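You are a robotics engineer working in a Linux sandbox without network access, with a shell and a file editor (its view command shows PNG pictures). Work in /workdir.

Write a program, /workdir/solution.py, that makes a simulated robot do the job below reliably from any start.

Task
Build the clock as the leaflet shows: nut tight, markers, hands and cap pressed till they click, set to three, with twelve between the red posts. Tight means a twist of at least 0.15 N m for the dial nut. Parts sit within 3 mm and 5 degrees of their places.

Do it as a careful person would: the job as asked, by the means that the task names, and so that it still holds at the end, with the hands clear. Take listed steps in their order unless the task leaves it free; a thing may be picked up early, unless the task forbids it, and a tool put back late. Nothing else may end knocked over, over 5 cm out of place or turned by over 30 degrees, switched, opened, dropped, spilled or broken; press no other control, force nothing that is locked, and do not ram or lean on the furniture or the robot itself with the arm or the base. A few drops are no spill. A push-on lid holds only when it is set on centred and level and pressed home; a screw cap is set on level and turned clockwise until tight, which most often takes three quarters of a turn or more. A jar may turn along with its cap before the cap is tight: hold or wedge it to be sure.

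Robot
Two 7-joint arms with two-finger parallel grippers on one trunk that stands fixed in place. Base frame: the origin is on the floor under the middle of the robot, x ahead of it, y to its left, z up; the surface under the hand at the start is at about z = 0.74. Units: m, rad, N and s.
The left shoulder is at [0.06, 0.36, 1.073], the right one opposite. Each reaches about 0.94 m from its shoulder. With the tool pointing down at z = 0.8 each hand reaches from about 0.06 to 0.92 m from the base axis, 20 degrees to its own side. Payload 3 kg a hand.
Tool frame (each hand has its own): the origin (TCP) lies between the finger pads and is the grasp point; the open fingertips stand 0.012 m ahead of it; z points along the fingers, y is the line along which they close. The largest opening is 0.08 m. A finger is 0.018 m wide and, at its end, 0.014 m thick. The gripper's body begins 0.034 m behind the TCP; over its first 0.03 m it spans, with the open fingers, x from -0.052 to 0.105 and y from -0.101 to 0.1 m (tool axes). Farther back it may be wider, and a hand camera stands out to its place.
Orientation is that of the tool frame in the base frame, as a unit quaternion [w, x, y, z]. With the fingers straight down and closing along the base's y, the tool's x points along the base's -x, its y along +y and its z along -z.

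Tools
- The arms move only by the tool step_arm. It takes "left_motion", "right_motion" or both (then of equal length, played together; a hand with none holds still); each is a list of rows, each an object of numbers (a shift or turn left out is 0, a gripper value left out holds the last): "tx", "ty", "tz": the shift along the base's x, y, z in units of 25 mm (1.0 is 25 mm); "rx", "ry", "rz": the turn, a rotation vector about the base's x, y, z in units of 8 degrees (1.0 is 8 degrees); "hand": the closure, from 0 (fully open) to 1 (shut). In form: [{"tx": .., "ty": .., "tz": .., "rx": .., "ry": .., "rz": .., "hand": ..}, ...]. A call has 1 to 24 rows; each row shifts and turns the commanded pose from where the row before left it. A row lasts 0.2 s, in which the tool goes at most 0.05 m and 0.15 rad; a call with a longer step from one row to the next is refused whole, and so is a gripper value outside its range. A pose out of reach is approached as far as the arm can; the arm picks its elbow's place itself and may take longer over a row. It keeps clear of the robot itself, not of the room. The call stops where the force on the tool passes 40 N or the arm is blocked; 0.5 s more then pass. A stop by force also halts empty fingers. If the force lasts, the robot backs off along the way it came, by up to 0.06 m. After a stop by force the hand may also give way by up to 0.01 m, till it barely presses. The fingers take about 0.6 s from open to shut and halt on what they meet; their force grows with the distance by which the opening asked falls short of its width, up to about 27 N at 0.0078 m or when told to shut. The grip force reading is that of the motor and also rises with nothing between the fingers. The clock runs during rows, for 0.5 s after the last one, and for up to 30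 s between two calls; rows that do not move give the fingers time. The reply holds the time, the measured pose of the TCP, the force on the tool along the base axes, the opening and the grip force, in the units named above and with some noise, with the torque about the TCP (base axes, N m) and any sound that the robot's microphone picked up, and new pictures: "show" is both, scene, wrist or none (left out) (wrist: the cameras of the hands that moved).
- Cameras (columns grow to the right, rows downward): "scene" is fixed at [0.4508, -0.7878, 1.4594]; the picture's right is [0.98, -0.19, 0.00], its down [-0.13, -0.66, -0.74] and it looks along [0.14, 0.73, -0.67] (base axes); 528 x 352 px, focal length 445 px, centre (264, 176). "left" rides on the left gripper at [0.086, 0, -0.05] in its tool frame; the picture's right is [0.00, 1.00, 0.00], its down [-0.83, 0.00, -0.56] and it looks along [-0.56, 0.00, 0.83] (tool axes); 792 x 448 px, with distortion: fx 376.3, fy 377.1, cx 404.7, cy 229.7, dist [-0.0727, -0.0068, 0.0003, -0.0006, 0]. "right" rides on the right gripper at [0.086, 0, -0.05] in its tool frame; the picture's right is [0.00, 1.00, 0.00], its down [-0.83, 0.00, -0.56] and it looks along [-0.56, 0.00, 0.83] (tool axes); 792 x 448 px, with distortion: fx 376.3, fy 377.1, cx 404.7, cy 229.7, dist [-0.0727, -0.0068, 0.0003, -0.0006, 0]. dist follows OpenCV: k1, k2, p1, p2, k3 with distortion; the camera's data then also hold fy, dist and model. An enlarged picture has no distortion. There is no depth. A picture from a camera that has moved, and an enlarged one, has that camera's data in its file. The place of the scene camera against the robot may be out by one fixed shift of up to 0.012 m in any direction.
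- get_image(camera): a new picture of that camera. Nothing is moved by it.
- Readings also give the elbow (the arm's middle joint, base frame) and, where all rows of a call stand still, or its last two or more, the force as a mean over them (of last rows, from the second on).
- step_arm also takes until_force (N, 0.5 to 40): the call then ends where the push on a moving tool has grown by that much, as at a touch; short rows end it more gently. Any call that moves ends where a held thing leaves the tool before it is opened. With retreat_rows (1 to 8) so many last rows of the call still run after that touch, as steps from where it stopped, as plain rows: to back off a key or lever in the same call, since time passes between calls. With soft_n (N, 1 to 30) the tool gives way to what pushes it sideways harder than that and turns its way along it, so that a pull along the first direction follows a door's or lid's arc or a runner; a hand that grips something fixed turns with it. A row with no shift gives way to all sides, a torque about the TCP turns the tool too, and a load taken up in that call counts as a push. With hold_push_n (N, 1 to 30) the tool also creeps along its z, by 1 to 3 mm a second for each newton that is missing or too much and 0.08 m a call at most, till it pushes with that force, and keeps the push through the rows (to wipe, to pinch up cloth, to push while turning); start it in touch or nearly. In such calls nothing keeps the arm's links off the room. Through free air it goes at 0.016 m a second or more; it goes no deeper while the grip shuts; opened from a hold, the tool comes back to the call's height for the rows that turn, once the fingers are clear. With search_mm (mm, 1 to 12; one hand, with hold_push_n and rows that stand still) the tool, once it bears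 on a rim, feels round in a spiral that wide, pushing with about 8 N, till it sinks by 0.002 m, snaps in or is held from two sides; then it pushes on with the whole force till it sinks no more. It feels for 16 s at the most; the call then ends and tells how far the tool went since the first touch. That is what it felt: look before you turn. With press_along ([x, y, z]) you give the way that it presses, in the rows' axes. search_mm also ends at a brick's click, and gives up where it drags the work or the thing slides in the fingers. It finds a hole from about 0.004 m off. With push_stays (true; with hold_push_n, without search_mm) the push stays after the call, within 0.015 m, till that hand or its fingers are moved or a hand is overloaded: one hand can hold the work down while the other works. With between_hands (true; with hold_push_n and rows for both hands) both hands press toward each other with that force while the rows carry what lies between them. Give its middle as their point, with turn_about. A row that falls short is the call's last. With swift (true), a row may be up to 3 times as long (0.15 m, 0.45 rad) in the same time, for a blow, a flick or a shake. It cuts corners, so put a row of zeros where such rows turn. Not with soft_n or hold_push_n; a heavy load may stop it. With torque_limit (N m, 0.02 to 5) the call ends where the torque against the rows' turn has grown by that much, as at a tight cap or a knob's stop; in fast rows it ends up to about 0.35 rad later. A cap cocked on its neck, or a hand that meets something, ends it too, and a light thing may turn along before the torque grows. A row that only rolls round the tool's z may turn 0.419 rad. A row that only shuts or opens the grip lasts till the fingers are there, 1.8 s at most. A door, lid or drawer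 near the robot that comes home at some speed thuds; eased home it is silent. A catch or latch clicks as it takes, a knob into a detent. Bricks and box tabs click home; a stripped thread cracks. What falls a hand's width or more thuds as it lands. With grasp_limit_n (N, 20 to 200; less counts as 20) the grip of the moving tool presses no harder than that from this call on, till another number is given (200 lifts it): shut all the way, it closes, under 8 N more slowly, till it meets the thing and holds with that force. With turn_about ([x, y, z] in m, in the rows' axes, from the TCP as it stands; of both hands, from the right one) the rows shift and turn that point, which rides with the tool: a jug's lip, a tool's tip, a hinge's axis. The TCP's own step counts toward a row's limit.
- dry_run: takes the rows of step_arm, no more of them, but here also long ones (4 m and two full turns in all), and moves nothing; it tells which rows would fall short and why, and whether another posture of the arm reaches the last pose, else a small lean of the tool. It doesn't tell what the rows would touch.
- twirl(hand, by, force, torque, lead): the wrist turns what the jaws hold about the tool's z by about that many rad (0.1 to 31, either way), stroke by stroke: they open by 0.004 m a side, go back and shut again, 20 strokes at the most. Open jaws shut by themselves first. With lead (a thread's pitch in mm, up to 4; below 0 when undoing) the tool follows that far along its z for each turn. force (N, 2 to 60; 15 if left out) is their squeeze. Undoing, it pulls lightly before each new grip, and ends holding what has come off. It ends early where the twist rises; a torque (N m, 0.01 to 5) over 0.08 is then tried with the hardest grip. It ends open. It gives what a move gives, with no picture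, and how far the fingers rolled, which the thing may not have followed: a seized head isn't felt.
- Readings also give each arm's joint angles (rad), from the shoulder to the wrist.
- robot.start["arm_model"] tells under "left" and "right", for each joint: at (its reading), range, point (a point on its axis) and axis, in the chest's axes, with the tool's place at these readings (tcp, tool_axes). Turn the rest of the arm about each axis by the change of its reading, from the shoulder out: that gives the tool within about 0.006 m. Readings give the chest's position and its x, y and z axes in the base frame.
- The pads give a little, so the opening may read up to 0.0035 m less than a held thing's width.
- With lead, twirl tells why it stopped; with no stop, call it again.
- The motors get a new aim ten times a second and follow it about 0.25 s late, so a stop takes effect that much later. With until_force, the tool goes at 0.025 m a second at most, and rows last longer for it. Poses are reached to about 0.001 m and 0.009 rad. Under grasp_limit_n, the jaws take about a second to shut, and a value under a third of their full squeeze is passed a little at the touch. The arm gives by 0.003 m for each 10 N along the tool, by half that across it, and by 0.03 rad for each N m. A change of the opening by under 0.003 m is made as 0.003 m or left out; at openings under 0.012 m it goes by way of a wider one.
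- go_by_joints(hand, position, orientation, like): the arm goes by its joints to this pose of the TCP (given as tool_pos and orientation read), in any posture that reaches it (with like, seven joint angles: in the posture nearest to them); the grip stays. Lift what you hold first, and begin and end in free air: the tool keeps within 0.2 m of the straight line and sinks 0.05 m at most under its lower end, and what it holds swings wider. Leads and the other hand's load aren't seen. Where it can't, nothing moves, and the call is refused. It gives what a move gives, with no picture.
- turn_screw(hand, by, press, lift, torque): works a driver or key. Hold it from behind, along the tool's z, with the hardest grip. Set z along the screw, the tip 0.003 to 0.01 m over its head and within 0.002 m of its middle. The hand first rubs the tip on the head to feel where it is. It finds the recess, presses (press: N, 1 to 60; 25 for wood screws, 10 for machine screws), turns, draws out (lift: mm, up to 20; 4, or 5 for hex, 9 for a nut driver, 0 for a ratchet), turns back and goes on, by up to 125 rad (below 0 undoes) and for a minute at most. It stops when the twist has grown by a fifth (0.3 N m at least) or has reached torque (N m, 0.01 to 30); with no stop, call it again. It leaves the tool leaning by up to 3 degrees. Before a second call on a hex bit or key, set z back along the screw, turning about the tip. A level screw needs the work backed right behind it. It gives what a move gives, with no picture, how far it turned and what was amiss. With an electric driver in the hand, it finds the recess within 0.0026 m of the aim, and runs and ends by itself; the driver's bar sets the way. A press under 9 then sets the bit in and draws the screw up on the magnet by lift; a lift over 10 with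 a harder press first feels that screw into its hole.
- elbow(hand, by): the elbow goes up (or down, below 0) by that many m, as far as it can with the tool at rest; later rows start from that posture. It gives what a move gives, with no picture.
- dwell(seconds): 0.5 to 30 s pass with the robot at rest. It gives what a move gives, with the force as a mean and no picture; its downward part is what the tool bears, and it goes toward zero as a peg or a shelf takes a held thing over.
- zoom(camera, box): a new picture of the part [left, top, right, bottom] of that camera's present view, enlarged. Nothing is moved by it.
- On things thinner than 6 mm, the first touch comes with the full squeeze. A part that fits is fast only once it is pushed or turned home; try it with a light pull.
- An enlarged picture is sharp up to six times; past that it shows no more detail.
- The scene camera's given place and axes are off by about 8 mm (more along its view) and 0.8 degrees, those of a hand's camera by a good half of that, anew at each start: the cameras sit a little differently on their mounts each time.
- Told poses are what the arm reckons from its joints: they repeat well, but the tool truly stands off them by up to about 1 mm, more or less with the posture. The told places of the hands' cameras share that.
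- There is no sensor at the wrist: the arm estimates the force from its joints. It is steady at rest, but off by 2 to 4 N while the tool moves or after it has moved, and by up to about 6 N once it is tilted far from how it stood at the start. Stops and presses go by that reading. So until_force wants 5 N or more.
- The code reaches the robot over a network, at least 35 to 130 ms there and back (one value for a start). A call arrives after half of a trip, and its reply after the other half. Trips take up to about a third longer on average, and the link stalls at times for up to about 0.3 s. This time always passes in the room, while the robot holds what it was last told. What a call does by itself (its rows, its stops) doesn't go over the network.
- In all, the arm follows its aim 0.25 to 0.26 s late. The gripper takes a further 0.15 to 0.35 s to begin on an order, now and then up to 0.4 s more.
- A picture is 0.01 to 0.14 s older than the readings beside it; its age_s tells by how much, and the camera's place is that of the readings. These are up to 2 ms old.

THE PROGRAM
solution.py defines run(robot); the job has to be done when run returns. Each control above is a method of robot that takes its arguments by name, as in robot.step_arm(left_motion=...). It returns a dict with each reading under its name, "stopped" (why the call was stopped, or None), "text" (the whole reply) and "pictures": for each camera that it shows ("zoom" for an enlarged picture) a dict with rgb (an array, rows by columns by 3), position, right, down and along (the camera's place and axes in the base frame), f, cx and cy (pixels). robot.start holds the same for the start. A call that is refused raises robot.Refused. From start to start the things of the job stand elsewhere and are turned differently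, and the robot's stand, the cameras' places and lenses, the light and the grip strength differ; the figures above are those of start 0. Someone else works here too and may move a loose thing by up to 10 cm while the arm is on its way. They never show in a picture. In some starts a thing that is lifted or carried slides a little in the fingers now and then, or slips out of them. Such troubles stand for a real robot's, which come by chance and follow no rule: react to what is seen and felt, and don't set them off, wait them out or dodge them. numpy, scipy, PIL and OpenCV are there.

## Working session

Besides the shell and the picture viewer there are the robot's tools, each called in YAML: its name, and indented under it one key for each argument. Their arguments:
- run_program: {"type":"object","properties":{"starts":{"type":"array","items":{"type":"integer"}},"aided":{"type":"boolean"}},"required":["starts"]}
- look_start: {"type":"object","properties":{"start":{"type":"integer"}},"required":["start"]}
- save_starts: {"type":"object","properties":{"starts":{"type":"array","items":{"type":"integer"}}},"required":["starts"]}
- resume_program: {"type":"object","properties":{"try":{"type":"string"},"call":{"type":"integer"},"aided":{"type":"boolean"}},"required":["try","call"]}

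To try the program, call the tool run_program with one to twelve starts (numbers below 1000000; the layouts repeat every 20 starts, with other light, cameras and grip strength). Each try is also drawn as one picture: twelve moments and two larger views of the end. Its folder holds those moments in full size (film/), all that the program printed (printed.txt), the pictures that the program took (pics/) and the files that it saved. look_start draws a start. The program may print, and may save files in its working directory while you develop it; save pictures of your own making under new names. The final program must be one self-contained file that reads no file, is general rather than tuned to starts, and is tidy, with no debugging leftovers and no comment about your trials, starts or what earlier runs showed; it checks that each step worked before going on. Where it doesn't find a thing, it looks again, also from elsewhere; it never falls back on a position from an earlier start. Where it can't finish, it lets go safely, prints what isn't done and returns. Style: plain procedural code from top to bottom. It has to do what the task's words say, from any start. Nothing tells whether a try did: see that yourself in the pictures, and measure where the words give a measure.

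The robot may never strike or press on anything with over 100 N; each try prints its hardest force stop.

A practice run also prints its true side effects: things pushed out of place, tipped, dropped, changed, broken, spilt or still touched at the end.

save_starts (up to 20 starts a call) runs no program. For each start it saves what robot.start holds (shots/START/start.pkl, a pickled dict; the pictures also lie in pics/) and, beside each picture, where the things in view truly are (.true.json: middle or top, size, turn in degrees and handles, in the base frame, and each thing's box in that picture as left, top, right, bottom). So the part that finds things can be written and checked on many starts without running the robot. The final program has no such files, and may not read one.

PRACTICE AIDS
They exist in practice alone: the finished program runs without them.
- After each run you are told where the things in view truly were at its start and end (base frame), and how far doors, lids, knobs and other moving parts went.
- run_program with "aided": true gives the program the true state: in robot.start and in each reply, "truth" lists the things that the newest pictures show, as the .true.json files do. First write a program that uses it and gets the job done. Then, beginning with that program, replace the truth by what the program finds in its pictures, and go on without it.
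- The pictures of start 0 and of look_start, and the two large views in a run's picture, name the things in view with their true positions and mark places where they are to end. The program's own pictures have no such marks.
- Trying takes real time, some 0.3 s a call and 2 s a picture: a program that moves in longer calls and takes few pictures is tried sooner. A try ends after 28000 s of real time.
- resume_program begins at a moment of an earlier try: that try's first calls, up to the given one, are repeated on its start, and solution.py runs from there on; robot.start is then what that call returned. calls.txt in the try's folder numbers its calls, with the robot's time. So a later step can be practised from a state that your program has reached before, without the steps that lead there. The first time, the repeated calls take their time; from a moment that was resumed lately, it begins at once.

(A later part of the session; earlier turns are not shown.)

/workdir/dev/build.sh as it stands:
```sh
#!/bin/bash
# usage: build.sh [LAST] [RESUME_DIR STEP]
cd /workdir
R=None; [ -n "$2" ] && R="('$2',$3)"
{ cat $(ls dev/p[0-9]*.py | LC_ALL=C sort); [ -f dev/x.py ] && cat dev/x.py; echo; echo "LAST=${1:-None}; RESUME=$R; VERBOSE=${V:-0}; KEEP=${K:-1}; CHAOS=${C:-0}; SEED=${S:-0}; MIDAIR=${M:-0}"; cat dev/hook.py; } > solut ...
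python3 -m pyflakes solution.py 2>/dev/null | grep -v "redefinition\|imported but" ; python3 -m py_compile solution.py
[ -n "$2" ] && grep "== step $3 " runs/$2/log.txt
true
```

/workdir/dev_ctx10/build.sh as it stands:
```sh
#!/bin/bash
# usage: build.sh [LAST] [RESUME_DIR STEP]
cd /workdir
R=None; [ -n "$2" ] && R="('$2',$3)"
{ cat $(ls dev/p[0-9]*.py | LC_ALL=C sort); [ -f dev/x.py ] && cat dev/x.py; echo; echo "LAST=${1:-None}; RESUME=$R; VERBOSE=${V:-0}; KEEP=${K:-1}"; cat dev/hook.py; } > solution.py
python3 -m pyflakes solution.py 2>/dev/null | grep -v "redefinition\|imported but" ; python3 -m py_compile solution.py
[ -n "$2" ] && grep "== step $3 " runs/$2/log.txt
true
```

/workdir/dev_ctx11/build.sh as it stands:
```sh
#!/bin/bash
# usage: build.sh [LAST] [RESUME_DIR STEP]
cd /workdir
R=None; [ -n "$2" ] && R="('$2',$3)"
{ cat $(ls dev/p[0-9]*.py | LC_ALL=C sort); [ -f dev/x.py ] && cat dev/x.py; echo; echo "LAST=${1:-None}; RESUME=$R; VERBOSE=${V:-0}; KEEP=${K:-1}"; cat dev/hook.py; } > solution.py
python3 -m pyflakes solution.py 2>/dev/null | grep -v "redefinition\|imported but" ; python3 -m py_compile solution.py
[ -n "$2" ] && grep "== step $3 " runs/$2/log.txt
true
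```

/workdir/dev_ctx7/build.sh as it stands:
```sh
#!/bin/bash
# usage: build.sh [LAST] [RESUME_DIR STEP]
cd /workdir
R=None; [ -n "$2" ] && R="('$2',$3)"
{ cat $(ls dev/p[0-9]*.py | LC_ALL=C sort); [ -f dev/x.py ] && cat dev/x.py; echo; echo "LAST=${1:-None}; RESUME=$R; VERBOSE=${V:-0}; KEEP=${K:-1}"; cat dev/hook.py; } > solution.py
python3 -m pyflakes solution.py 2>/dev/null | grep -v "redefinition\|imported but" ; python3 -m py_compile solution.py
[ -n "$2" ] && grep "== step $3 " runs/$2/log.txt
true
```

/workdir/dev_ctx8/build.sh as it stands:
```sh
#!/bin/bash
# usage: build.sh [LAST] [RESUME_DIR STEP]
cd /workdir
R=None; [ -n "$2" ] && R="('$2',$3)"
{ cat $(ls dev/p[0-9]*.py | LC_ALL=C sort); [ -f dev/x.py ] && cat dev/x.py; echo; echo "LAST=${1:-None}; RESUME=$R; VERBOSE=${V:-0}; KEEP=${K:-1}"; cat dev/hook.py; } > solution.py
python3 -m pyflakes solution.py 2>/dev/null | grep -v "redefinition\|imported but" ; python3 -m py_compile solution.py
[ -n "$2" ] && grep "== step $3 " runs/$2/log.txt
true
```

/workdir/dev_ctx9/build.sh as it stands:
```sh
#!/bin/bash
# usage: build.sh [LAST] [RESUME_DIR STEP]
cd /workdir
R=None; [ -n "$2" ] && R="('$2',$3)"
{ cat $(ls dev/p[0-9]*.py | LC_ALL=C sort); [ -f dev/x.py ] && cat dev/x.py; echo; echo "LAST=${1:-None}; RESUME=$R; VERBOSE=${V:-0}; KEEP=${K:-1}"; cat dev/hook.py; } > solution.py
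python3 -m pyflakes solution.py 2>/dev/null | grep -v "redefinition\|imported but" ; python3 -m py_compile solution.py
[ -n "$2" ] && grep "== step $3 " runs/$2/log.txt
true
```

```bash
cd /workdir; cat dev/p2_vision.py | sed -n 60,351p
```

```text
        tip = ring(part.pin_radius - MM, end, 12)
        pin = np.vstack([flanks(part.pin_radius, end + MM, -part.height, eye, 4), tip[facing(tip, eye) != (eye[2] < end)]])
        crossings = pin[:, :3] + (eye - pin[:, :3]) * ((part.height + pin[:, 2]) / (pin[:, 2] - eye[2]))[:, None]
        edges.append(pin[below | (np.hypot(*crossings[:, :2].T) > part.radius + 0.5 * MM)])
    if len(part.blade):
        edges.append(blade_outline(part, eye))
    return np.vstack(edges)


def fallen_outline(part, eye):
    """A part without its blade, with the inner edges that tell its top from its foot."""
    edges = [round_outline(without_blade(part), eye)]
    if part.bore:
        return edges[0]
    if eye[2] < -part.height:
        foot = ring(part.radius, -part.height)
        edges += [foot[facing(foot, eye)]] + [ring(SHAFT[-1][0], -part.height, 16)] * bool(part.dome)
    elif eye[2] > 0:
        top = ring(part.radius - part.bevel / 2, -part.bevel / 2)
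        edges.append(top[facing(top, eye)])
    if part.pin and eye[2] < -part.height - part.pin:
        base, tip = ring(part.pin_radius, -part.height, 24), ring(part.pin_radius - MM, -part.height - part.pin, 12)
        edges += [base[facing(base, eye)], tip[facing(tip, eye)]]
    return np.vstack(edges)


def blade_outline(part, eye):
    z = 0.8 * MM - part.height
    return np.vstack([segment((a[0], side * a[1], z), (b[0], side * b[1], z), 12)
                      for a, b in zip(part.blade, part.blade[1:]) for side in (-1, 1)])


def without_blade(part):
    return SimpleNamespace(**{**vars(part), "blade": ()})


def box_silhouette(half, low, high, eye, count, rounding=0.0):
    """The level edges of a square box that stand against the background."""
    edges = []
    for angle in np.arange(4) * np.pi / 2:
        slant = np.arctan2(eye @ heading(angle) - half, eye[2] - high)
        x = half - rounding * (1 - np.cos(slant))
        z = (low + rounding if slant > 0 else high - rounding) - rounding * np.sin(slant)
        edges.append(carried(upright((0, 0, 0), angle), segment((x, -0.9 * half, z), (x, 0.9 * half, z), count)))
    return np.vstack(edges)


def shaft_outline(eye, above=0.0):
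    """The movement's bush, tube and spindle above a height, with the origin in the middle of the case's foot."""
    edges, low = [], max(above, CASE_HEIGHT)
    for radius, high in SHAFT:
        if high > low + 2 * MM:
            rim = ring(radius, high, 16)
            edges += [flanks(radius, low + 0.5 * MM, high - MM, eye, 10)]
            edges += [rim[facing(rim, eye) != (high == SHAFT[-1][1])]]
            low = high
    return np.vstack(edges)


def stack_outline(name, eye):
    """The shaft above a part's seat, and the nut or hub just under that seat."""
    edges = [shaft_outline(eye, SEATS[name])]
    if name in UNDER:
        part = PARTS[UNDER[name]]
        top = (SEATS[UNDER[name]] + part.height) * UP
        edges.append(carried(frame(top), np.vstack([ring(part.radius - part.bevel, 0, 32),
                                                    flanks(part.radius, -part.height, 0, eye - top, 10)])))
    return np.vstack(edges)


def case_outline(eye):
    return np.vstack([box_silhouette(CASE_HALF, 0, CASE_HEIGHT, eye, 14, 3.2 * MM), shaft_outline(eye)])


def movement_outline(eye):
    edges = [case_outline(eye)]
    reach, half, z = HANGER
    if eye[0] > -0.6 * eye[2]:
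        edges += [segment((reach, -half, z), (reach, half, z))]
        edges += [segment((reach - 10 * MM, y, z), (reach, y, z), 5) for y in (-half, half)]
    return np.vstack(edges)


def hole_places():
    """The twelve marker holes in the panel's frame."""
    return HOLE_CIRCLE * heading(np.arange(12) * np.pi / 6)


def hole_kind(hour):
    return "small marker" if hour % 3 else "large marker"


def hole_outline(kind, eye):
    return ring(HOLE_RADIUS[kind], 0, 24)


def panel_outline(eye):
    edges = [ring(HOLE_RADIUS[hole_kind(hour)], 0, 12, centre) for hour, centre in enumerate(hole_places())]
    edges.append(ring(HOLE_RADIUS["shaft"], 0, 12))
    edges.append(box_silhouette(PANEL_HALF, -PANEL_THICKNESS, 0, eye, 20))
    return np.vstack(edges)


def dial_outline(eye):
    """The panel's edges, its empty holes and the markers in the others."""
    edges = [box_silhouette(PANEL_HALF, -PANEL_THICKNESS, 0, eye, 20)]
    for hour, centre in enumerate(hole_places()):
        part = PARTS[hole_kind(hour)]
        top = centre + part.height * UP
        edges.append(carried(frame(top), round_outline(part, eye - top))[::3] if hour in W.filled
                     else ring(HOLE_RADIUS[hole_kind(hour)], 0, 20, centre))
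    return np.vstack(edges)


def fourfold(edges):
    return np.vstack([carried(upright((0, 0, 0), angle), np.vstack(edges)) for angle in np.arange(4) * np.pi / 2])


def guides_outline(eye):
    """The tops of the guides on the cradle's posts, which stay in view whatever it bears."""
    return fourfold([segment((x, y * POST[0], GUIDE_TOP), (x, y * 91 * MM, GUIDE_TOP), 6)
                     for x in (93.8 * MM, POST[1]) for y in (-1, 1)])


def cradle_outline(eye):
    """The bare cradle: its base, the pocket's walls and the posts."""
    edges = [segment((BASE_HALF, -60 * MM, BASE_TOP), (BASE_HALF, 60 * MM, BASE_TOP), 14)]
    for y in (-1, 1):
        edges += [segment((x, y * 12 * MM, POCKET_TOP), (x, y * 28 * MM, POCKET_TOP), 5) for x in (30.4 * MM, 36 * MM)]
        edges += [segment((POST[0], y * POST[0], SEAT), (POST[0], y * 88 * MM, SEAT), 4)]
    return np.vstack([guides_outline(eye), fourfold(edges)])


def leaflet_outline(eye):
    """A stretch of the edge on which the leaflet stands."""
    return segment((0, -0.15, 0), (0, 0.15, 0), 60)


def clock_outline(eye):
    """The cradle with the panel in it."""
    top = (SEAT + PANEL_THICKNESS) * UP
    return np.vstack([guides_outline(eye), carried(frame(top), dial_outline(eye - top))])


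# ---------------------------------------------------------------- matching outlines to pictures

def lookup(image, pixels, outside=0):
    """An image's values at these pixels, without interpolation."""
    x, y = np.rint(pixels[..., 0]).astype(int), np.rint(pixels[..., 1]).astype(int)
    inside = (x >= 0) & (y >= 0) & (x < image.shape[1]) & (y < image.shape[0])
    values = image[y.clip(0, image.shape[0] - 1), x.clip(0, image.shape[1] - 1)]
    return np.where(inside.reshape(inside.shape + (1,) * (image.ndim - 2)), values, outside)


def edge_field(shade, clear):
    """At each pixel a complex number: its size tells how surely there is an edge, its angle twice the normal's."""
    smooth = cv2.GaussianBlur(shade, (0, 0), 0.8)
    gx, gy = (cv2.Sobel(smooth, -1, *order) / 8 for order in ((1, 0), (0, 1)))
    field = ((gx * gx - gy * gy).sum(2) + 2j * (gx * gy).sum(2)) / ((gx * gx + gy * gy).sum(2) + 0.004)
    return field * cv2.erode(clear, np.ones((5, 5), np.uint8))


def pixels_per_metre(view, point):
    return view.f / max((point - view.camera[:3, 3]) @ view.camera[:3, 2], 0.02)


def traced(view, outline, pose):
    """An outline's points in the room, their pixels and the edge's normals in the picture."""
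    edges = carried(pose, outline(place(inverse(pose), view.camera[:3, 3])))
    pixels = project(view, edges[:, :3])
    along = project(view, edges[:, :3] + 0.1 * MM * edges[:, 3:]) - pixels
    return edges[:, :3], pixels, unit(along[:, ::-1] * [1, -1] + 1e-12)


def search(views, outline, poses, span, step, axes=np.eye(3)[:2]):
    """Tries each pose on a grid of shifts along two axes. Returns the best pose and its score, at most 1."""
    ticks = np.arange(-span, span + step / 2, step)
    grid = np.stack(np.meshgrid(ticks, ticks), -1).reshape(-1, 2)
    best, best_score = poses[0], -1.0
    for pose in poses:
        scores, seen, count = np.zeros(len(grid)), np.zeros(len(grid)), 0
        for view in views:
            shrink = max(1, int(0.8 * step * pixels_per_metre(view, pose[:3, 3]) + 0.5))
            if shrink not in view.fields:
                height, width = np.array(view.clear.shape) // shrink
                shade = view.shade[:height * shrink, :width * shrink].reshape(height, shrink, width, shrink, 3)
                clear = view.clear[shrink // 2::shrink, shrink // 2::shrink][:height, :width]
                view.fields[shrink] = edge_field(shade.mean((1, 3)), np.ascontiguousarray(clear))
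            points, pixels, normals = traced(view, outline, pose)
            rates = np.stack([(project(view, points + MM * axis) - pixels) / MM for axis in axes])
            moved = (pixels + np.tensordot(grid, rates, 1) + 0.5) / shrink - 0.5
            field = lookup(view.fields[shrink], moved)
            scores += (field * (normals[:, 0] - 1j * normals[:, 1]) ** 2).real.sum(1)
            seen += (field != 0).sum(1)
            count += len(points)
        scores /= np.maximum(seen, 0.5 * count)
        if scores.max() > best_score:
            best, best_score = frame(grid[scores.argmax()] @ axes) @ pose, scores.max()
    return best, best_score


def likeness(views, outline, pose):
    """How well the pictures show an outline at this pose, from 0 to 1."""
    return np.mean([search([view], outline, [pose], 0.5 * MM, 0.5 * MM)[1] for view in views])


def nearby_edges(view, pixels, normals, reach):
    """For each pixel: how far along its normal the best edge lies, how sure it is, and whether it is in view."""
    blur = max(0.7, reach / 6)
    step = blur / 2
    offsets = np.arange(-np.ceil(reach / step) - 6, np.ceil(reach / step) + 7) * step
    across = pixels[:, None] + offsets[:, None] * normals[:, None]
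    profile = 0
    for sideways in np.array([-2, -1, 0, 1, 2]) * max(1, blur / 2):
        spots = (across + sideways * normals[:, None, ::-1] * [1, -1]).astype(np.float32)
        profile += np.exp(cv2.remap(view.shade, spots[..., 0], spots[..., 1], cv2.INTER_LINEAR, None, cv2.BORDER_REPLICATE))
    profile /= profile.mean(1, keepdims=True)
    slope = np.linalg.norm(gaussian_filter1d(profile, 2, axis=1, order=1, mode="nearest"), axis=2) * 6
    before, at, after = slope[:, 4:-6], slope[:, 5:-5], slope[:, 6:-4]
    sure = at ** 2 / (at ** 2 + 0.15 ** 2) * ((at >= before) & (at > after))
    rows, best = np.arange(len(pixels)), (sure * np.sqrt(at) * np.exp(-(offsets[5:-5] / reach) ** 2)).argmax(1)
    before, at, after = before[rows, best], at[rows, best], after[rows, best]
    found = offsets[5:-5][best] + step * np.clip(0.5 * (after - before) / (2 * at - before - after + 1e-9), -1, 1)
    return found, sure[rows, best], lookup(view.clear, across[:, 4:-4]).all(1)


def doubts(level=0.0, height=0.0, yaw=0.0, lean=0.0, ray=np.zeros(3), axes=np.eye(3)):
    """Rows of a shift and a turn by which a pose may well be off; ray is one more shift."""
    rows = np.diag([level, level, height, lean, lean, yaw]) @ np.kron(np.eye(2), axes.T)
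    return np.vstack([rows, np.r_[ray, 0, 0, 0]])


def along_ray(view, point, length):
    return length * unit(point - view.camera[:3, 3])


def fit(views, outline, pose, doubt, reach=MM, in_view=0.5):
    """Fits an outline to the pictures' edges. Returns the pose and the share of the outline that was seen."""
    fitted, x = pose, np.zeros(len(doubt))
    for narrowing in (1, 1, 0.5, 0.5, 0.3, 0.3):
        rows, misses, sures, count = [], [], [], 0
        for view in views:
            window = max(2.0, narrowing * reach * pixels_per_metre(view, fitted[:3, 3]))
            points, pixels, normals = traced(view, outline, fitted)
            found, sure, seen = nearby_edges(view, pixels, normals, window)
            shifts = doubt[:, None, :3] + np.cross(doubt[:, None, 3:], points - fitted[:3, 3])
            rates = ((project(view, points + 0.01 * shifts) - pixels) * normals).sum(2).T / 0.01
            tolerance = max(0.7, window / 4)
            rows.append(rates[seen] / tolerance)
            misses.append(found[seen] / tolerance)
            sures.append(sure[seen])
            count += len(points)
        rows, misses, sures = np.vstack(rows), np.concatenate(misses), np.concatenate(sures)
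        change = np.zeros(len(doubt))
        for _ in range(6):
            weights = 0.3 * sures / (1 + (misses - rows @ change) ** 2) ** 2
            change = np.linalg.solve(rows.T * weights @ rows + np.eye(len(doubt)), rows.T * weights @ misses - x)
        x += change
        shift, spin = (x @ doubt).reshape(2, 3)
        fitted = frame(pose[:3, 3] + shift, turn(spin) @ pose[:3, :3])
    matched = (sures > 0.3) & (np.abs(misses - rows @ change) < 1.8)
    return fitted, matched.sum() / max(len(matched), in_view * count)


def plan_view(view, z, step):
    """The picture as seen from above if all lay at the height z, with rows along x and columns along y."""
    height, width = view.clear.shape
    pixels = np.float32([(0, 0), (width, 0), (width, height), (0, height)])
    corners = on_level(view, pixels, z)[:, :2]
    low, high = np.maximum(corners.min(0), WORK_AREA[0]), np.minimum(corners.max(0), WORK_AREA[1])
    warp = cv2.getPerspectiveTransform(pixels, np.float32((corners - low)[:, ::-1] / step))
    size = np.maximum((high - low) / step, 1).astype(int)[::-1].tolist()
    return SimpleNamespace(origin=np.r_[low, z], step=step, shade=cv2.warpPerspective(view.shade, warp, size),
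                           clear=cv2.warpPerspective(view.clear, warp, size, flags=cv2.INTER_NEAREST))


def peaks(plan, scores, least, spacing):
    """The points at the local maxima of scores over a plan view that exceed a least score, best first."""
    found = (scores == maximum_filter(scores, spacing)) & (scores > least)
    return plan.origin + plan.step * np.argwhere(found[..., None])[np.argsort(-scores[found])]


def circles(view, z, radius, least=0.3):
    """The middles of level circles of this radius at the height z."""
    plan = plan_view(view, z, 0.7 * MM)
    field, size = edge_field(plan.shade, plan.clear), radius / plan.step
    ticks = np.arange(-int(size) - 3, int(size) + 4)
    spots = ticks[None] + 1j * ticks[:, None]
    weights = np.exp(-0.5 * (np.abs(spots) - size) ** 2 / 0.6)
    kernel = weights * np.exp(2j * np.angle(spots)) / weights.sum()
    scores = sum(cv2.filter2D(np.float32(part(field)), -1, np.float32(part(kernel))) for part in (np.real, np.imag))
    return peaks(plan, scores, least, 11)
```

```bash
cd /workdir; sed -n 1,287p dev/p3_find.py; cat dev/rec.py
```

```text
# ---------------------------------------------------------------- finding things

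def middle_of(part, pose):
    return place(pose, -part.height / 2 * UP)


def turned(pose, angles):
    return [pose @ upright((0, 0, 0), angle) for angle in angles]


def tinted(tint, shades):
    """Which of these shades, given as the logarithms of red, green and blue, have this tint."""
    red, yellow = shades[..., 0] - shades[..., 1], shades[..., 1] - shades[..., 2]
    if tint == "red":
        return (red > 0.5) & (yellow < 0.35)
    if tint == "gold":
        return (yellow > 0.5) & (red < 0.55)
    return (np.abs(red) < 0.17) & (np.abs(yellow - 0.03) < 0.2)


def shades_at(view, points):
    pixels = project(view, points)
    return lookup(view.shade, pixels)[lookup(view.clear, pixels) > 0]


def tint_fits(view, name, pose):
    """Whether a good share of a part has its tint; the rest may glare or mirror what is near."""
    part = PARTS[name]
    radii = part.bore + np.array([0.3, 0.55, 0.8]) * (part.radius - part.bore)
    body = np.vstack([ring(radius, -share * part.height, 16) for radius in radii for share in (0.1, 0.5)])
    shades = shades_at(view, place(pose, body[:, :3]))
    around = shades_at(view, middle_of(part, pose) + ring(part.radius + 9 * MM, 0)[:, :3])
    if len(shades) < 10 or len(around) < 5:
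        return False
    fitting, lighter = tinted(part.tint, shades), shades.mean(1) - np.percentile(around.mean(1), 80)
    on_dark_case = name == "rubber washer" and apart(pose[:3, 3], W.movement[:3, 3]) < CASE_HALF
    if part.tint == "dark" and not on_dark_case:
        fitting &= lighter < -0.15
    if name == "large marker":
        fitting |= lighter > 0.15
    return fitting.mean() > 0.2


def find_patches(view, name, z):
    """The places at the height z where a picture has a patch of a part's tint and size, best first."""
    part = PARTS[name]
    plan = plan_view(view, z, MM)
    shade, size = cv2.GaussianBlur(plan.shade, (0, 0), 1), part.radius / MM
    alike = tinted(part.tint, shade) & (plan.clear > 0)
    if part.tint == "dark":
        alike &= cv2.morphologyEx(shade.mean(2), cv2.MORPH_BLACKHAT, np.ones((4 * int(size) + 1,) * 2, np.uint8)) > 0.25
    alike = np.float32(alike)
    scores = cv2.GaussianBlur(alike, (0, 0), 0.6 * size) - cv2.GaussianBlur(alike, (0, 0), 1.5 * size)
    return peaks(plan, scores, 0.28, 2 * int(size) + 1)


def flipped(part, pose):
    return pose @ frame(-part.height * UP, turn([np.pi, 0, 0]))


def resting_poses(part, middle):
    """The ways in which a part may lie with its middle at this point."""
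    pose, pivot = frame(middle + part.height / 2 * UP), -part.height / 2 * UP
    leans = (15, 30, 45, 60, 75, 90, 105) if part.height > 5 * MM else (12, 24, 36)
    return [pose, flipped(part, pose)] + [tipped(pose, lean * DEG * axis, pivot) for lean in leans
                                          for axis in heading(np.arange(0, 360, 15) * DEG)]


def aim_blade(views, part, pose, span=180):
    """Turns a hand about its hub, by up to so many degrees, to where the pictures show its blade. Also returns how well."""
    return search(views, partial(blade_outline, part), turned(pose, np.arange(-span, span + 1) * DEG), 0, 0.6 * MM)


def looks_like(views, name, pose):
    """Whether the part at a pose has this kind's tint and, if it is one of the clock's hands, not the other one's blade."""
    if name in HOURS and name != max(HOURS, key=lambda kind: aim_blade(views, PARTS[kind], pose)[1]):
        return False
    return any(tint_fits(view, name, pose) for view in views)


def spot_stray(view, part, rough, span=10 * MM):
    """Looks in one picture for a part in any attitude near a point. Returns its middle and how well it shows."""
    outline = partial(round_outline, without_blade(part))
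    middle = middle_of(part, search([view], outline, resting_poses(part, rough)[::3], span, MM)[0])
    pose, score = search([view], outline, resting_poses(part, middle), 1.5 * MM, 0.5 * MM)
    return middle_of(part, pose), score


def evidence(views, outline, pose):
    """How many of an outline's points the pictures bear out, less a toll for each; unlike a share, it favours more detail."""
    return sum((likeness([view], outline, pose) - 0.3) * len(traced(view, outline, pose)[0]) for view in views)


def fit_stray(views, part, rough):
    """A part in any attitude near a point, from two pictures. Returns its pose and how well it shows."""
    outline, tries, fits = partial(fallen_outline, part), [], []
    middle = spot_stray(views[0], part, rough, 16 * MM)[0]
    axes = [5 * unit(middle - views[0].camera[:3, 3]), 0.25 * views[0].camera[:3, 0]]
    for pose in resting_poses(part, middle):
        pose = search(views[:1], outline, [pose], 4 * MM, 0.5 * MM)[0]
        pose = search(views, outline, [pose], 6.5 * MM, 0.25 * MM, axes)[0]
        tries.append(fit(views, outline, pose, doubts(MM, MM, lean=6 * DEG * bool(tries), axes=pose[:3, :3]))[0])
    leaning_tries = sorted(tries, key=lambda pose: -evidence(views, outline, pose))[:8]
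    for pose, lean in [(tries[0], 0.0), *((pose, 6 * DEG) for pose in leaning_tries)]:
        pose = fit(views, outline, pose, doubts(MM, MM, lean=lean, axes=pose[:3, :3]), 0.6 * MM)[0]
        fits += [pose, flipped(part, pose)]
    if len(part.blade):
        outline = partial(round_outline, part)
        fits = [aim_blade(views, part, pose)[0] for pose in fits]
        fits = [fit(views, outline, pose, doubts(MM, MM, 3 * DEG, 3 * DEG, axes=pose[:3, :3]), 0.6 * MM)[0] for pose in fits]
    favours = [1.1 if abs(wrap(lean_of(pose), np.pi / 2)) < 4 * DEG else 1 for pose in fits]  # for standing or lying level
    best = fits[np.argmax([favour * evidence(views, outline, pose) for favour, pose in zip(favours, fits)])]
    return best, likeness(views, partial(round_outline, part), best)


def find_parts(view, name, z=None):
    """The poses of all upright parts of this kind that a picture shows, best first."""
    part, found = PARTS[name], []
    outline = partial(round_outline, part)
    z = W.table + part.top if z is None else z
    for centre in circles(view, z, part.radius - 0.4 * part.bevel)[:60]:
        pose = upright(centre)
        if not tint_fits(view, name, pose):
            continue
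        if len(part.blade):
            pose = aim_blade([view], part, pose)[0]
        pose = search([view], outline, [pose], 2 * MM, 0.5 * MM)[0]
        doubt = part_doubts(part, MM, 0) + doubts(ray=along_ray(view, centre, W.mount_doubt[view.hand]))
        pose = fit([view], outline, pose, doubt)[0]
        score = likeness([view], outline, pose)
        new = all(apart(pose[:3, 3], known[:3, 3]) > part.radius for _, known in found)
        if score > 0.55 and new and looks_like([view], name, pose):
            found.append((score, pose))
    return [pose for _, pose in sorted(found, key=lambda item: -item[0])]


def find_panel(view, z):
    """The panel by its circle of holes, or None."""
    plan = plan_view(view, z, MM)
    depth = cv2.morphologyEx(plan.shade[..., 2], cv2.MORPH_BLACKHAT, np.ones((13, 13), np.uint8)) * plan.clear
    holes = peaks(plan, cv2.GaussianBlur(depth, (0, 0), 1.5), 0.5, 13)[:200]
    best, best_seen = None, 0.5
    for centre in holes:
        spokes = (holes - centre)[np.abs(np.linalg.norm(holes - centre, axis=1) - HOLE_CIRCLE) < 5 * MM]
        votes = np.exp(12j * bearing(spokes.T)).sum()
        if abs(votes) > 5:
            poses = turned(upright(centre, np.angle(votes) / 12), np.array([-30, 0, 30]) * DEG)
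            pose = search([view], panel_outline, poses, 3 * MM, 1.5 * MM)[0]
            pose, seen = fit([view], panel_outline, pose, doubts(5 * MM, 10 * MM, 3 * DEG), 4 * MM)
            if seen > best_seen:
                best, best_seen = pose, seen
    return best


def toward_red(view, pose):
    """The cradle's pose turned by quarters, so that its x points between the red posts."""
    tops = [(x * MM, side * y * MM, GUIDE_TOP) for x, y in ((97, 79), (97, 87), (79, 97), (87, 97)) for side in (-1, 1)]
    return max(turned(pose, np.arange(4) * np.pi / 2),
               key=lambda option: (tinted("red", shades_at(view, place(option, tops))) - 0.5).sum())


def fit_cradle(view, poses, span, height):
    """Fits the cradle near one of these poses, given how far off its height may be. Also returns the share that was seen."""
    fits, outlines = [], [cradle_outline] + [clock_outline, guides_outline] * W.panel_carried
    for outline in [clock_outline] if W.panel_seated else outlines:
        pose = search([view], outline, poses, span, span / 8)[0]
        pose = search([view], outline, turned(pose, np.arange(-3, 4) * DEG), 3 * MM, MM)[0]
        fits.append(fit([view], outline, pose, doubts(2 * MM, height, 2 * DEG), 1.5 * MM, 0.4))
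    pose, seen = max(fits, key=lambda item: item[1])
    return toward_red(view, pose), seen


def find_cradle(view):
    """The cradle by either of its red posts, or None."""
    plan = plan_view(view, W.table + 45 * MM, MM)
    red = np.float32(tinted("red", plan.shade)) * plan.clear
    best, best_seen = None, 0.5
    for post in peaks(plan, cv2.GaussianBlur(red, (0, 0), 9), 0.4, 41)[:4]:
        poses = [upright(np.r_[post[:2], W.table], yaw) @ frame(-np.mean(POST) * np.array([1, 1, 0]))
                 for yaw in np.arange(0, 360, 2) * DEG]
        pose, seen = fit_cradle(view, poses, 14 * MM, 2 * MM)
        if seen > best_seen:
            best, best_seen = pose, seen
    return best


def find_leaflet(view):
    """The foot of the leaflet, which stands behind the cradle, with x toward its back, or None. The table is the redder."""
    view = SimpleNamespace(**{**vars(view), "clear": view.clear.copy(), "fields": {}})
    hide(view, place(W.cradle, [(x, y, z) for x in (-0.106, 0.106) for y in (-0.106, 0.106) for z in (0, GUIDE_TOP)]))
    poses = turned(upright(W.cradle[:3, 3] + [0.22, 0, 0]), np.arange(-20, 20, 0.5) * DEG)
    pose, score = search([view], leaflet_outline, poses, 0.1, 2 * MM, np.diag([1, 0, 0])[:2])
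    table, paper = (shades_at(view, place(pose, leaflet_outline(None)[:, :3] + [x * MM, 0, 0])) @ [1, 0, -1] for x in (-10, 5))
    return pose if score > 0.68 and table.size * paper.size and np.median(table) > np.median(paper) + 0.12 else None


def leaning(pose, angles, count):
    """The movement's pose tipped about the middle of its case by each angle, to so many sides."""
    return [tipped(pose, angle * axis, CASE_HEIGHT / 2 * UP)
            for angle in angles for axis in heading(np.arange(count) * 2 * np.pi / count)]


def find_movements(view):
    """Places where a dark case with a brass shaft over it may stand, best first."""
    plan = plan_view(view, W.table + 20 * MM, MM)
    light = plan.shade.mean(2)
    bright = cv2.dilate(cv2.GaussianBlur(light, (0, 0), 5), np.ones((91, 91), np.uint8))
    dark = np.float32((light < bright - 0.55) & (np.abs(plan.shade[..., 0] - plan.shade[..., 2]) < 0.22)) * plan.clear
    scores = cv2.GaussianBlur(dark, (0, 0), 14) - cv2.GaussianBlur(dark, (0, 0), 45)
    found = []
    for centre in peaks(plan, scores, 0.22, 51)[:5]:
        poses = turned(upright(np.r_[centre[:2], W.table + BOARD]), np.arange(0, 90, 5) * DEG)
        pose, score = search([view], case_outline, poses, 12 * MM, 2 * MM)
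        if score > 0.3:
            found.append((score, pose))
    return [pose for _, pose in sorted(found, key=lambda item: -item[0])]


def fit_case(views, poses):
    """Fits the movement near the best of these poses, with x toward its hanger. Also returns the share that was seen."""
    pose = search(views, case_outline, poses, 12 * MM, 2 * MM)[0]
    pose = search(views, case_outline, turned(pose, np.arange(0, 90, 3) * DEG), 4 * MM, 2 * MM)[0]
    pose = fit(views, case_outline, pose, doubts(3 * MM, 3 * MM, 5 * DEG, 5 * DEG), 5 * MM)[0]
    pose = search(views, movement_outline, turned(pose, np.arange(4) * np.pi / 2), 0, MM)[0]
    poses = [frame(up * MM * UP) @ leant for up in (-2, 0, 2) for spun in turned(pose, np.arange(-6, 7, 3) * DEG)
             for leant in [spun, *leaning(spun, [3 * DEG], 6)]]
    pose = search(views, movement_outline, poses, 2 * MM, MM)[0]
    return fit(views, movement_outline, pose, doubts(2 * MM, 2 * MM, 3 * DEG, 3 * DEG), 1.5 * MM)


def fit_movement(views, rough, ray):
    """Fits the movement, level or tipped, at any height along a ray through a rough pose."""
    fits = []
    for lift in sorted(np.arange(-12, 50, 6) * MM, key=abs):
        level = frame(lift * ray / ray[2]) @ rough
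        fits += [fit_case(views, [level]), fit_case(views, leaning(level, np.arange(6, 32, 6) * DEG, 16))]
        if max(seen for _, seen in fits) > 0.8:
            break
    return max(fits, key=lambda item: item[1])


# ---------------------------------------------------------------- calibrating the hand cameras

def sight_marks(view, outlines, marks, span):
    """Yields the number and pixel of each mark that a picture shows. The marks are first matched as a group."""
    def group(eye):
        return np.vstack([carried(frame(offset), outline(eye - offset)) for outline, offset in zip(outlines, marks - middle)])

    middle = marks.mean(0)
    poses = [frame(middle + along_ray(view, middle, depth)) for depth in np.linspace(-0.7, 0.7, 7) * span]
    pose = search([view], group, poses, span, span / 16)[0]
    pose = fit([view], group, pose, doubts(2 * MM, 0, DEG, DEG, along_ray(view, middle, 5 * MM)), 2 * MM)[0]
    for index, (outline, mark) in enumerate(zip(outlines, place(pose, marks - middle))):
        pose = search([view], outline, [frame(mark)], 1.5 * MM, 0.5 * MM)[0]
        pose, seen = fit([view], outline, pose, doubts(MM, ray=along_ray(view, mark, 2 * MM)))
        if seen > 0.6:
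            yield index, project(view, pose[:3, 3])


def solve_mount(views, outlines, marks, rigid):
    """The camera's true place on the hand, from upright round marks seen at several turns of the wrist. The marks'
    height is about known; if rigid, so is their pattern. Returns their true places and how closely the pictures agree."""
    def moved(x):
        if rigid:
            return place(upright(marks.mean(0) + x[6:9], x[9]), marks - marks.mean(0))
        return marks + np.c_[x[6:].reshape(-1, 2), np.zeros(len(marks))]

    def misses(x):
        for view in views:
            view.camera = view.tool @ W.told_mount[hand] @ nudge(x)
        places = moved(x)
        off = [(project(view, places[index]) - pixel) / pixels_per_metre(view, places[index])
               for view, index, pixel in sightings]
        return np.r_[np.ravel(off), 0.02 * x[:6], 0.001 * x[6:], places[0, 2] - marks[0, 2]] / MM

    hand, x, spread = views[0].hand, np.zeros(10 if rigid else 6 + 2 * len(marks)), np.inf
    for span in (24 * MM, 4 * MM):
        sightings = [(view, *sighting) for view in views for sighting in sight_marks(view, outlines, moved(x), span)]
        if len(sightings) < 0.6 * len(views) * len(marks):
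            return marks, np.inf
        x = least_squares(misses, x, loss="soft_l1", f_scale=0.3, x_scale=MM).x
        spread = np.percentile(np.abs(misses(x)[:2 * len(sightings)]), 85) * MM
    print("   mount", x[:3] * 1000, x[3:6] / DEG, len(sightings), "of", len(views) * len(marks), round(spread * 1000, 2))
    W.mount[hand] = W.told_mount[hand] @ nudge(x)
    return moved(x), spread
# replays recorded pictures: r=Rec(run); r.state(step); r.view(call)
import glob,json,pickle,re,os,sys,time
exec(''.join(open(f).read() for f in sorted(glob.glob('/workdir/dev/p[0-9]*.py'))))
np.set_printoptions(suppress=True,precision=2,linewidth=200)
class Rec:
    def __init__(s,run):
        s.run=run; s.d=d='/workdir/runs/'+run
        zc=[int(l.split()[0]) for l in open(d+'/calls.txt') if l.split()[-1]=='zoom']
        fs=sorted(glob.glob(d+'/pics/*_zoom.json'),key=lambda f:int(os.path.basename(f).split('_')[0]))
        s.files=dict(zip(zc,fs)); s.moves=[]; s.off={}; s.steps={}
        for l in open(d+'/log.txt'):
            m=re.match(r'  #(\d+) .*? ([lr]) \[([^\]]*)\] F\[[^\]]*\] w(-?[\d.]+)',l)
            if m: s.moves.append((int(m.group(1)),{'l':'left','r':'right'}[m.group(2)],float(m.group(4))/1000,np.array(m.group(3).split(),float)/1000))
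            m=re.match(r'== step (\d+) .*call (\d+)',l)
            if m: s.steps[int(m.group(1))]=int(m.group(2))
        s.ends=sorted(int(f[-8:-4]) for f in glob.glob(d+'/v*.jpg'))
    def state(s,step):
        vars(W).update(pickle.load(open(f'{s.d}/ck{step}.pkl','rb'))[1]); W.views=[]; W.leaflet=None; W.panel_carried=step>4; W.robot=s; W.settled=True
    def calls(s,step):
        return [n for n in s.ends if s.steps[step]<n<=s.steps.get(step+1,1e9) and n in s.files]
    def wide(s,n): return all(n-k in s.files for k in range(4)) and not any(n-k in s.ends for k in (1,2,3))
    def pic(s,n):
        p=json.load(open(s.files[n])); p['rgb']=cv2.imread(s.files[n][:-4]+'png')[...,::-1].copy(); return p
    def zoom(s,**k): return {'text':'','pictures':{'zoom':s.pic(s.queue.pop(0))}}
    def tool(s,hand,p):
        if hand not in s.off:
            A=[];b=[]
            for n in s.ends:
                m=[m for m in s.moves if m[0]<n]
                if n in s.files and m and m[-1][1]==hand and n-m[-1][0]<=2:
                    c=told_camera(json.load(open(s.files[n]))); A.append(np.c_[(c@inverse(W.told_mount[hand]))[:3,:3],np.eye(3)]); b.append(c[:3,3]-m[-1][3])
            A=np.vstack(A); b=np.concatenate(b); x0=np.r_[W.told_mount[hand][:3,3],0,0,0]
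            s.off[hand]=least_squares(lambda x:np.r_[(A@x-b)*1000,(x-x0)*30],x0,loss='cauchy',f_scale=.3,x_scale=1e-3).x
        c=told_camera(p); t=c@inverse(W.told_mount[hand]); x=s.off[hand]; t[:3,3]=c[:3,3]-t[:3,:3]@x[:3]-x[3:]; return t
    def view(s,n,hand=None):
        _,h,w,_=[m for m in s.moves if m[0]<n][-1]; hand=hand or h; p=s.pic(n)
        tool=s.tool(hand,p); x,y,z,q=Rotation.from_matrix(tool[:3,:3]).as_quat()
        W.reply={**W.reply,hand+'_tool_pos':tool[:3,3],hand+'_grip_width':w,hand+'_orientation':[q,x,y,z]}
        if s.wide(n): s.queue=list(range(n-3,n+1)); return wide_view(hand)
        return make_view(hand,p,p['rgb'],p['f'],(p['cx']-.5,p['cy']-.5),np.ones(p['rgb'].shape[:2],np.uint8))
def runs(least=20,ck=2):
    return [os.path.basename(d) for d in sorted(glob.glob('/workdir/runs/0*')) if os.path.exists(f'{d}/ck{ck}.pkl') and os.path.exists(d+'/ck0.pkl') and len(glob.glob(d+'/pics/*zoom.json'))>=least]
def draw(v,items,label=''):
    im=np.clip(np.exp(v.shade)-16,0,255).astype('u1')[...,::-1].copy(); im[v.clear==0]=im[v.clear==0]*.75+20
    for k,(o,p) in enumerate(items):
        for q in traced(v,o,p)[1]:
            if np.abs(q).max()<5000: cv2.circle(im,(int(q[0]*16),int(q[1]*16)),20,[(255,255,0),(0,0,255),(0,255,0)][k%3],-1,cv2.LINE_AA,4)
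    return cv2.putText(im,label,(5,28),0,im.shape[1]/900,(0,255,0),2)
def sheet(ims,cols=2,w=792):
    ims=[cv2.resize(i,(w,int(w*.5657)),interpolation=cv2.INTER_AREA) for i in ims]
    while len(ims)%cols: ims.append(0*ims[0])
    cv2.imwrite('/workdir/tmp/a.png',np.vstack([np.hstack(ims[i:i+cols]) for i in range(0,len(ims),cols)]))
```

```bash
cd /workdir; cp -r dev dev_ctx12; dev/build.sh; df -h /workdir | tail -1; du -sh runs
```

```text
/dev/vda        252G   57G   25G  70% /
55G	runs
```

run_program:
  starts: [207]

```text
start 207: the program ran to its end; ended at 1589 s after 1182 calls; force stops 0; side effects: none; picture: runs/074_start207/film.png
truly, at the start (base frame, m): clock cradle middle [0.57, -0.125, 0.772], turned -85.0 degrees; clock movement middle [0.432, -0.5, 0.77], turned -105.0 degrees; rubber washer middle [0.608, 0.214, 0.758], turned -90.0 degrees; poured panel middle [0.632, -0.362, 0.792], turned -91.0 degrees; brass washer middle [0.608, 0.16, 0.757], turned -90.0 degrees; dial nut middle [0.616, 0.118, 0.753], turned 17.0 degrees; large marker middle [0.453, 0.213, 0.761], turned -90.0 degrees; small marker middle [0.497, 0.213, 0.761], turned -90.0 degrees; small marker middle [0.497, 0.167, 0.761], turned -90.0 degrees; large marker middle [0.453, 0.167, 0.761], turned -90.0 degrees; small marker middle [0.497, 0.121, 0.761], turned -90.0 degrees; small marker middle [0.497, 0.075, 0.761], turned -90.0 degrees; large marker middle [0.453, 0.121, 0.761], turned -90.0 degrees; small marker middle [0.541, 0.213, 0.761], turned -90.0 degrees; small marker middle [0.541, 0.167, 0.761], turned -90.0 degrees; large marker middle [0.453, 0.075, 0.761], turned -90.0 degrees
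truly, at the end (base frame, m): clock cradle middle [0.569, -0.125, 0.772], turned -85.0 degrees; rubber washer middle [0.568, -0.125, 0.792], turned -68.0 degrees; poured panel middle [0.569, -0.125, 0.797], turned -85.0 degrees; brass washer middle [0.569, -0.125, 0.801], turned -42.0 degrees; dial nut middle [0.568, -0.125, 0.807], turned -8.0 degrees; large marker middle [0.641, -0.119, 0.802], turned -88.0 degrees; small marker middle [0.628, -0.083, 0.802], turned -89.0 degrees; small marker middle [0.6, -0.059, 0.802], turned -116.0 degrees; large marker middle [0.575, -0.198, 0.802], turned -90.0 degrees; small marker middle [0.527, -0.065, 0.802], turned -88.0 degrees; small marker middle [0.502, -0.094, 0.802], turned -95.0 degrees; large marker middle [0.496, -0.131, 0.802], turned -88.0 degrees; small marker middle [0.635, -0.156, 0.802], turned -90.0 degrees; small marker middle [0.537, -0.191, 0.802], turned -91.0 degrees; large marker middle [0.562, -0.052, 0.802], turned -87.0 degrees; small marker middle [0.509, -0.167, 0.802], turned -90.0 degrees
rubber washer: the rubber washer slipped out of the fingers
brass washer: the brass washer could not be gripped
small marker 8: the small marker does not click
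small marker 8: the small marker does not click
small marker 8: the small marker does not click
small marker 8: the small marker does not click
```

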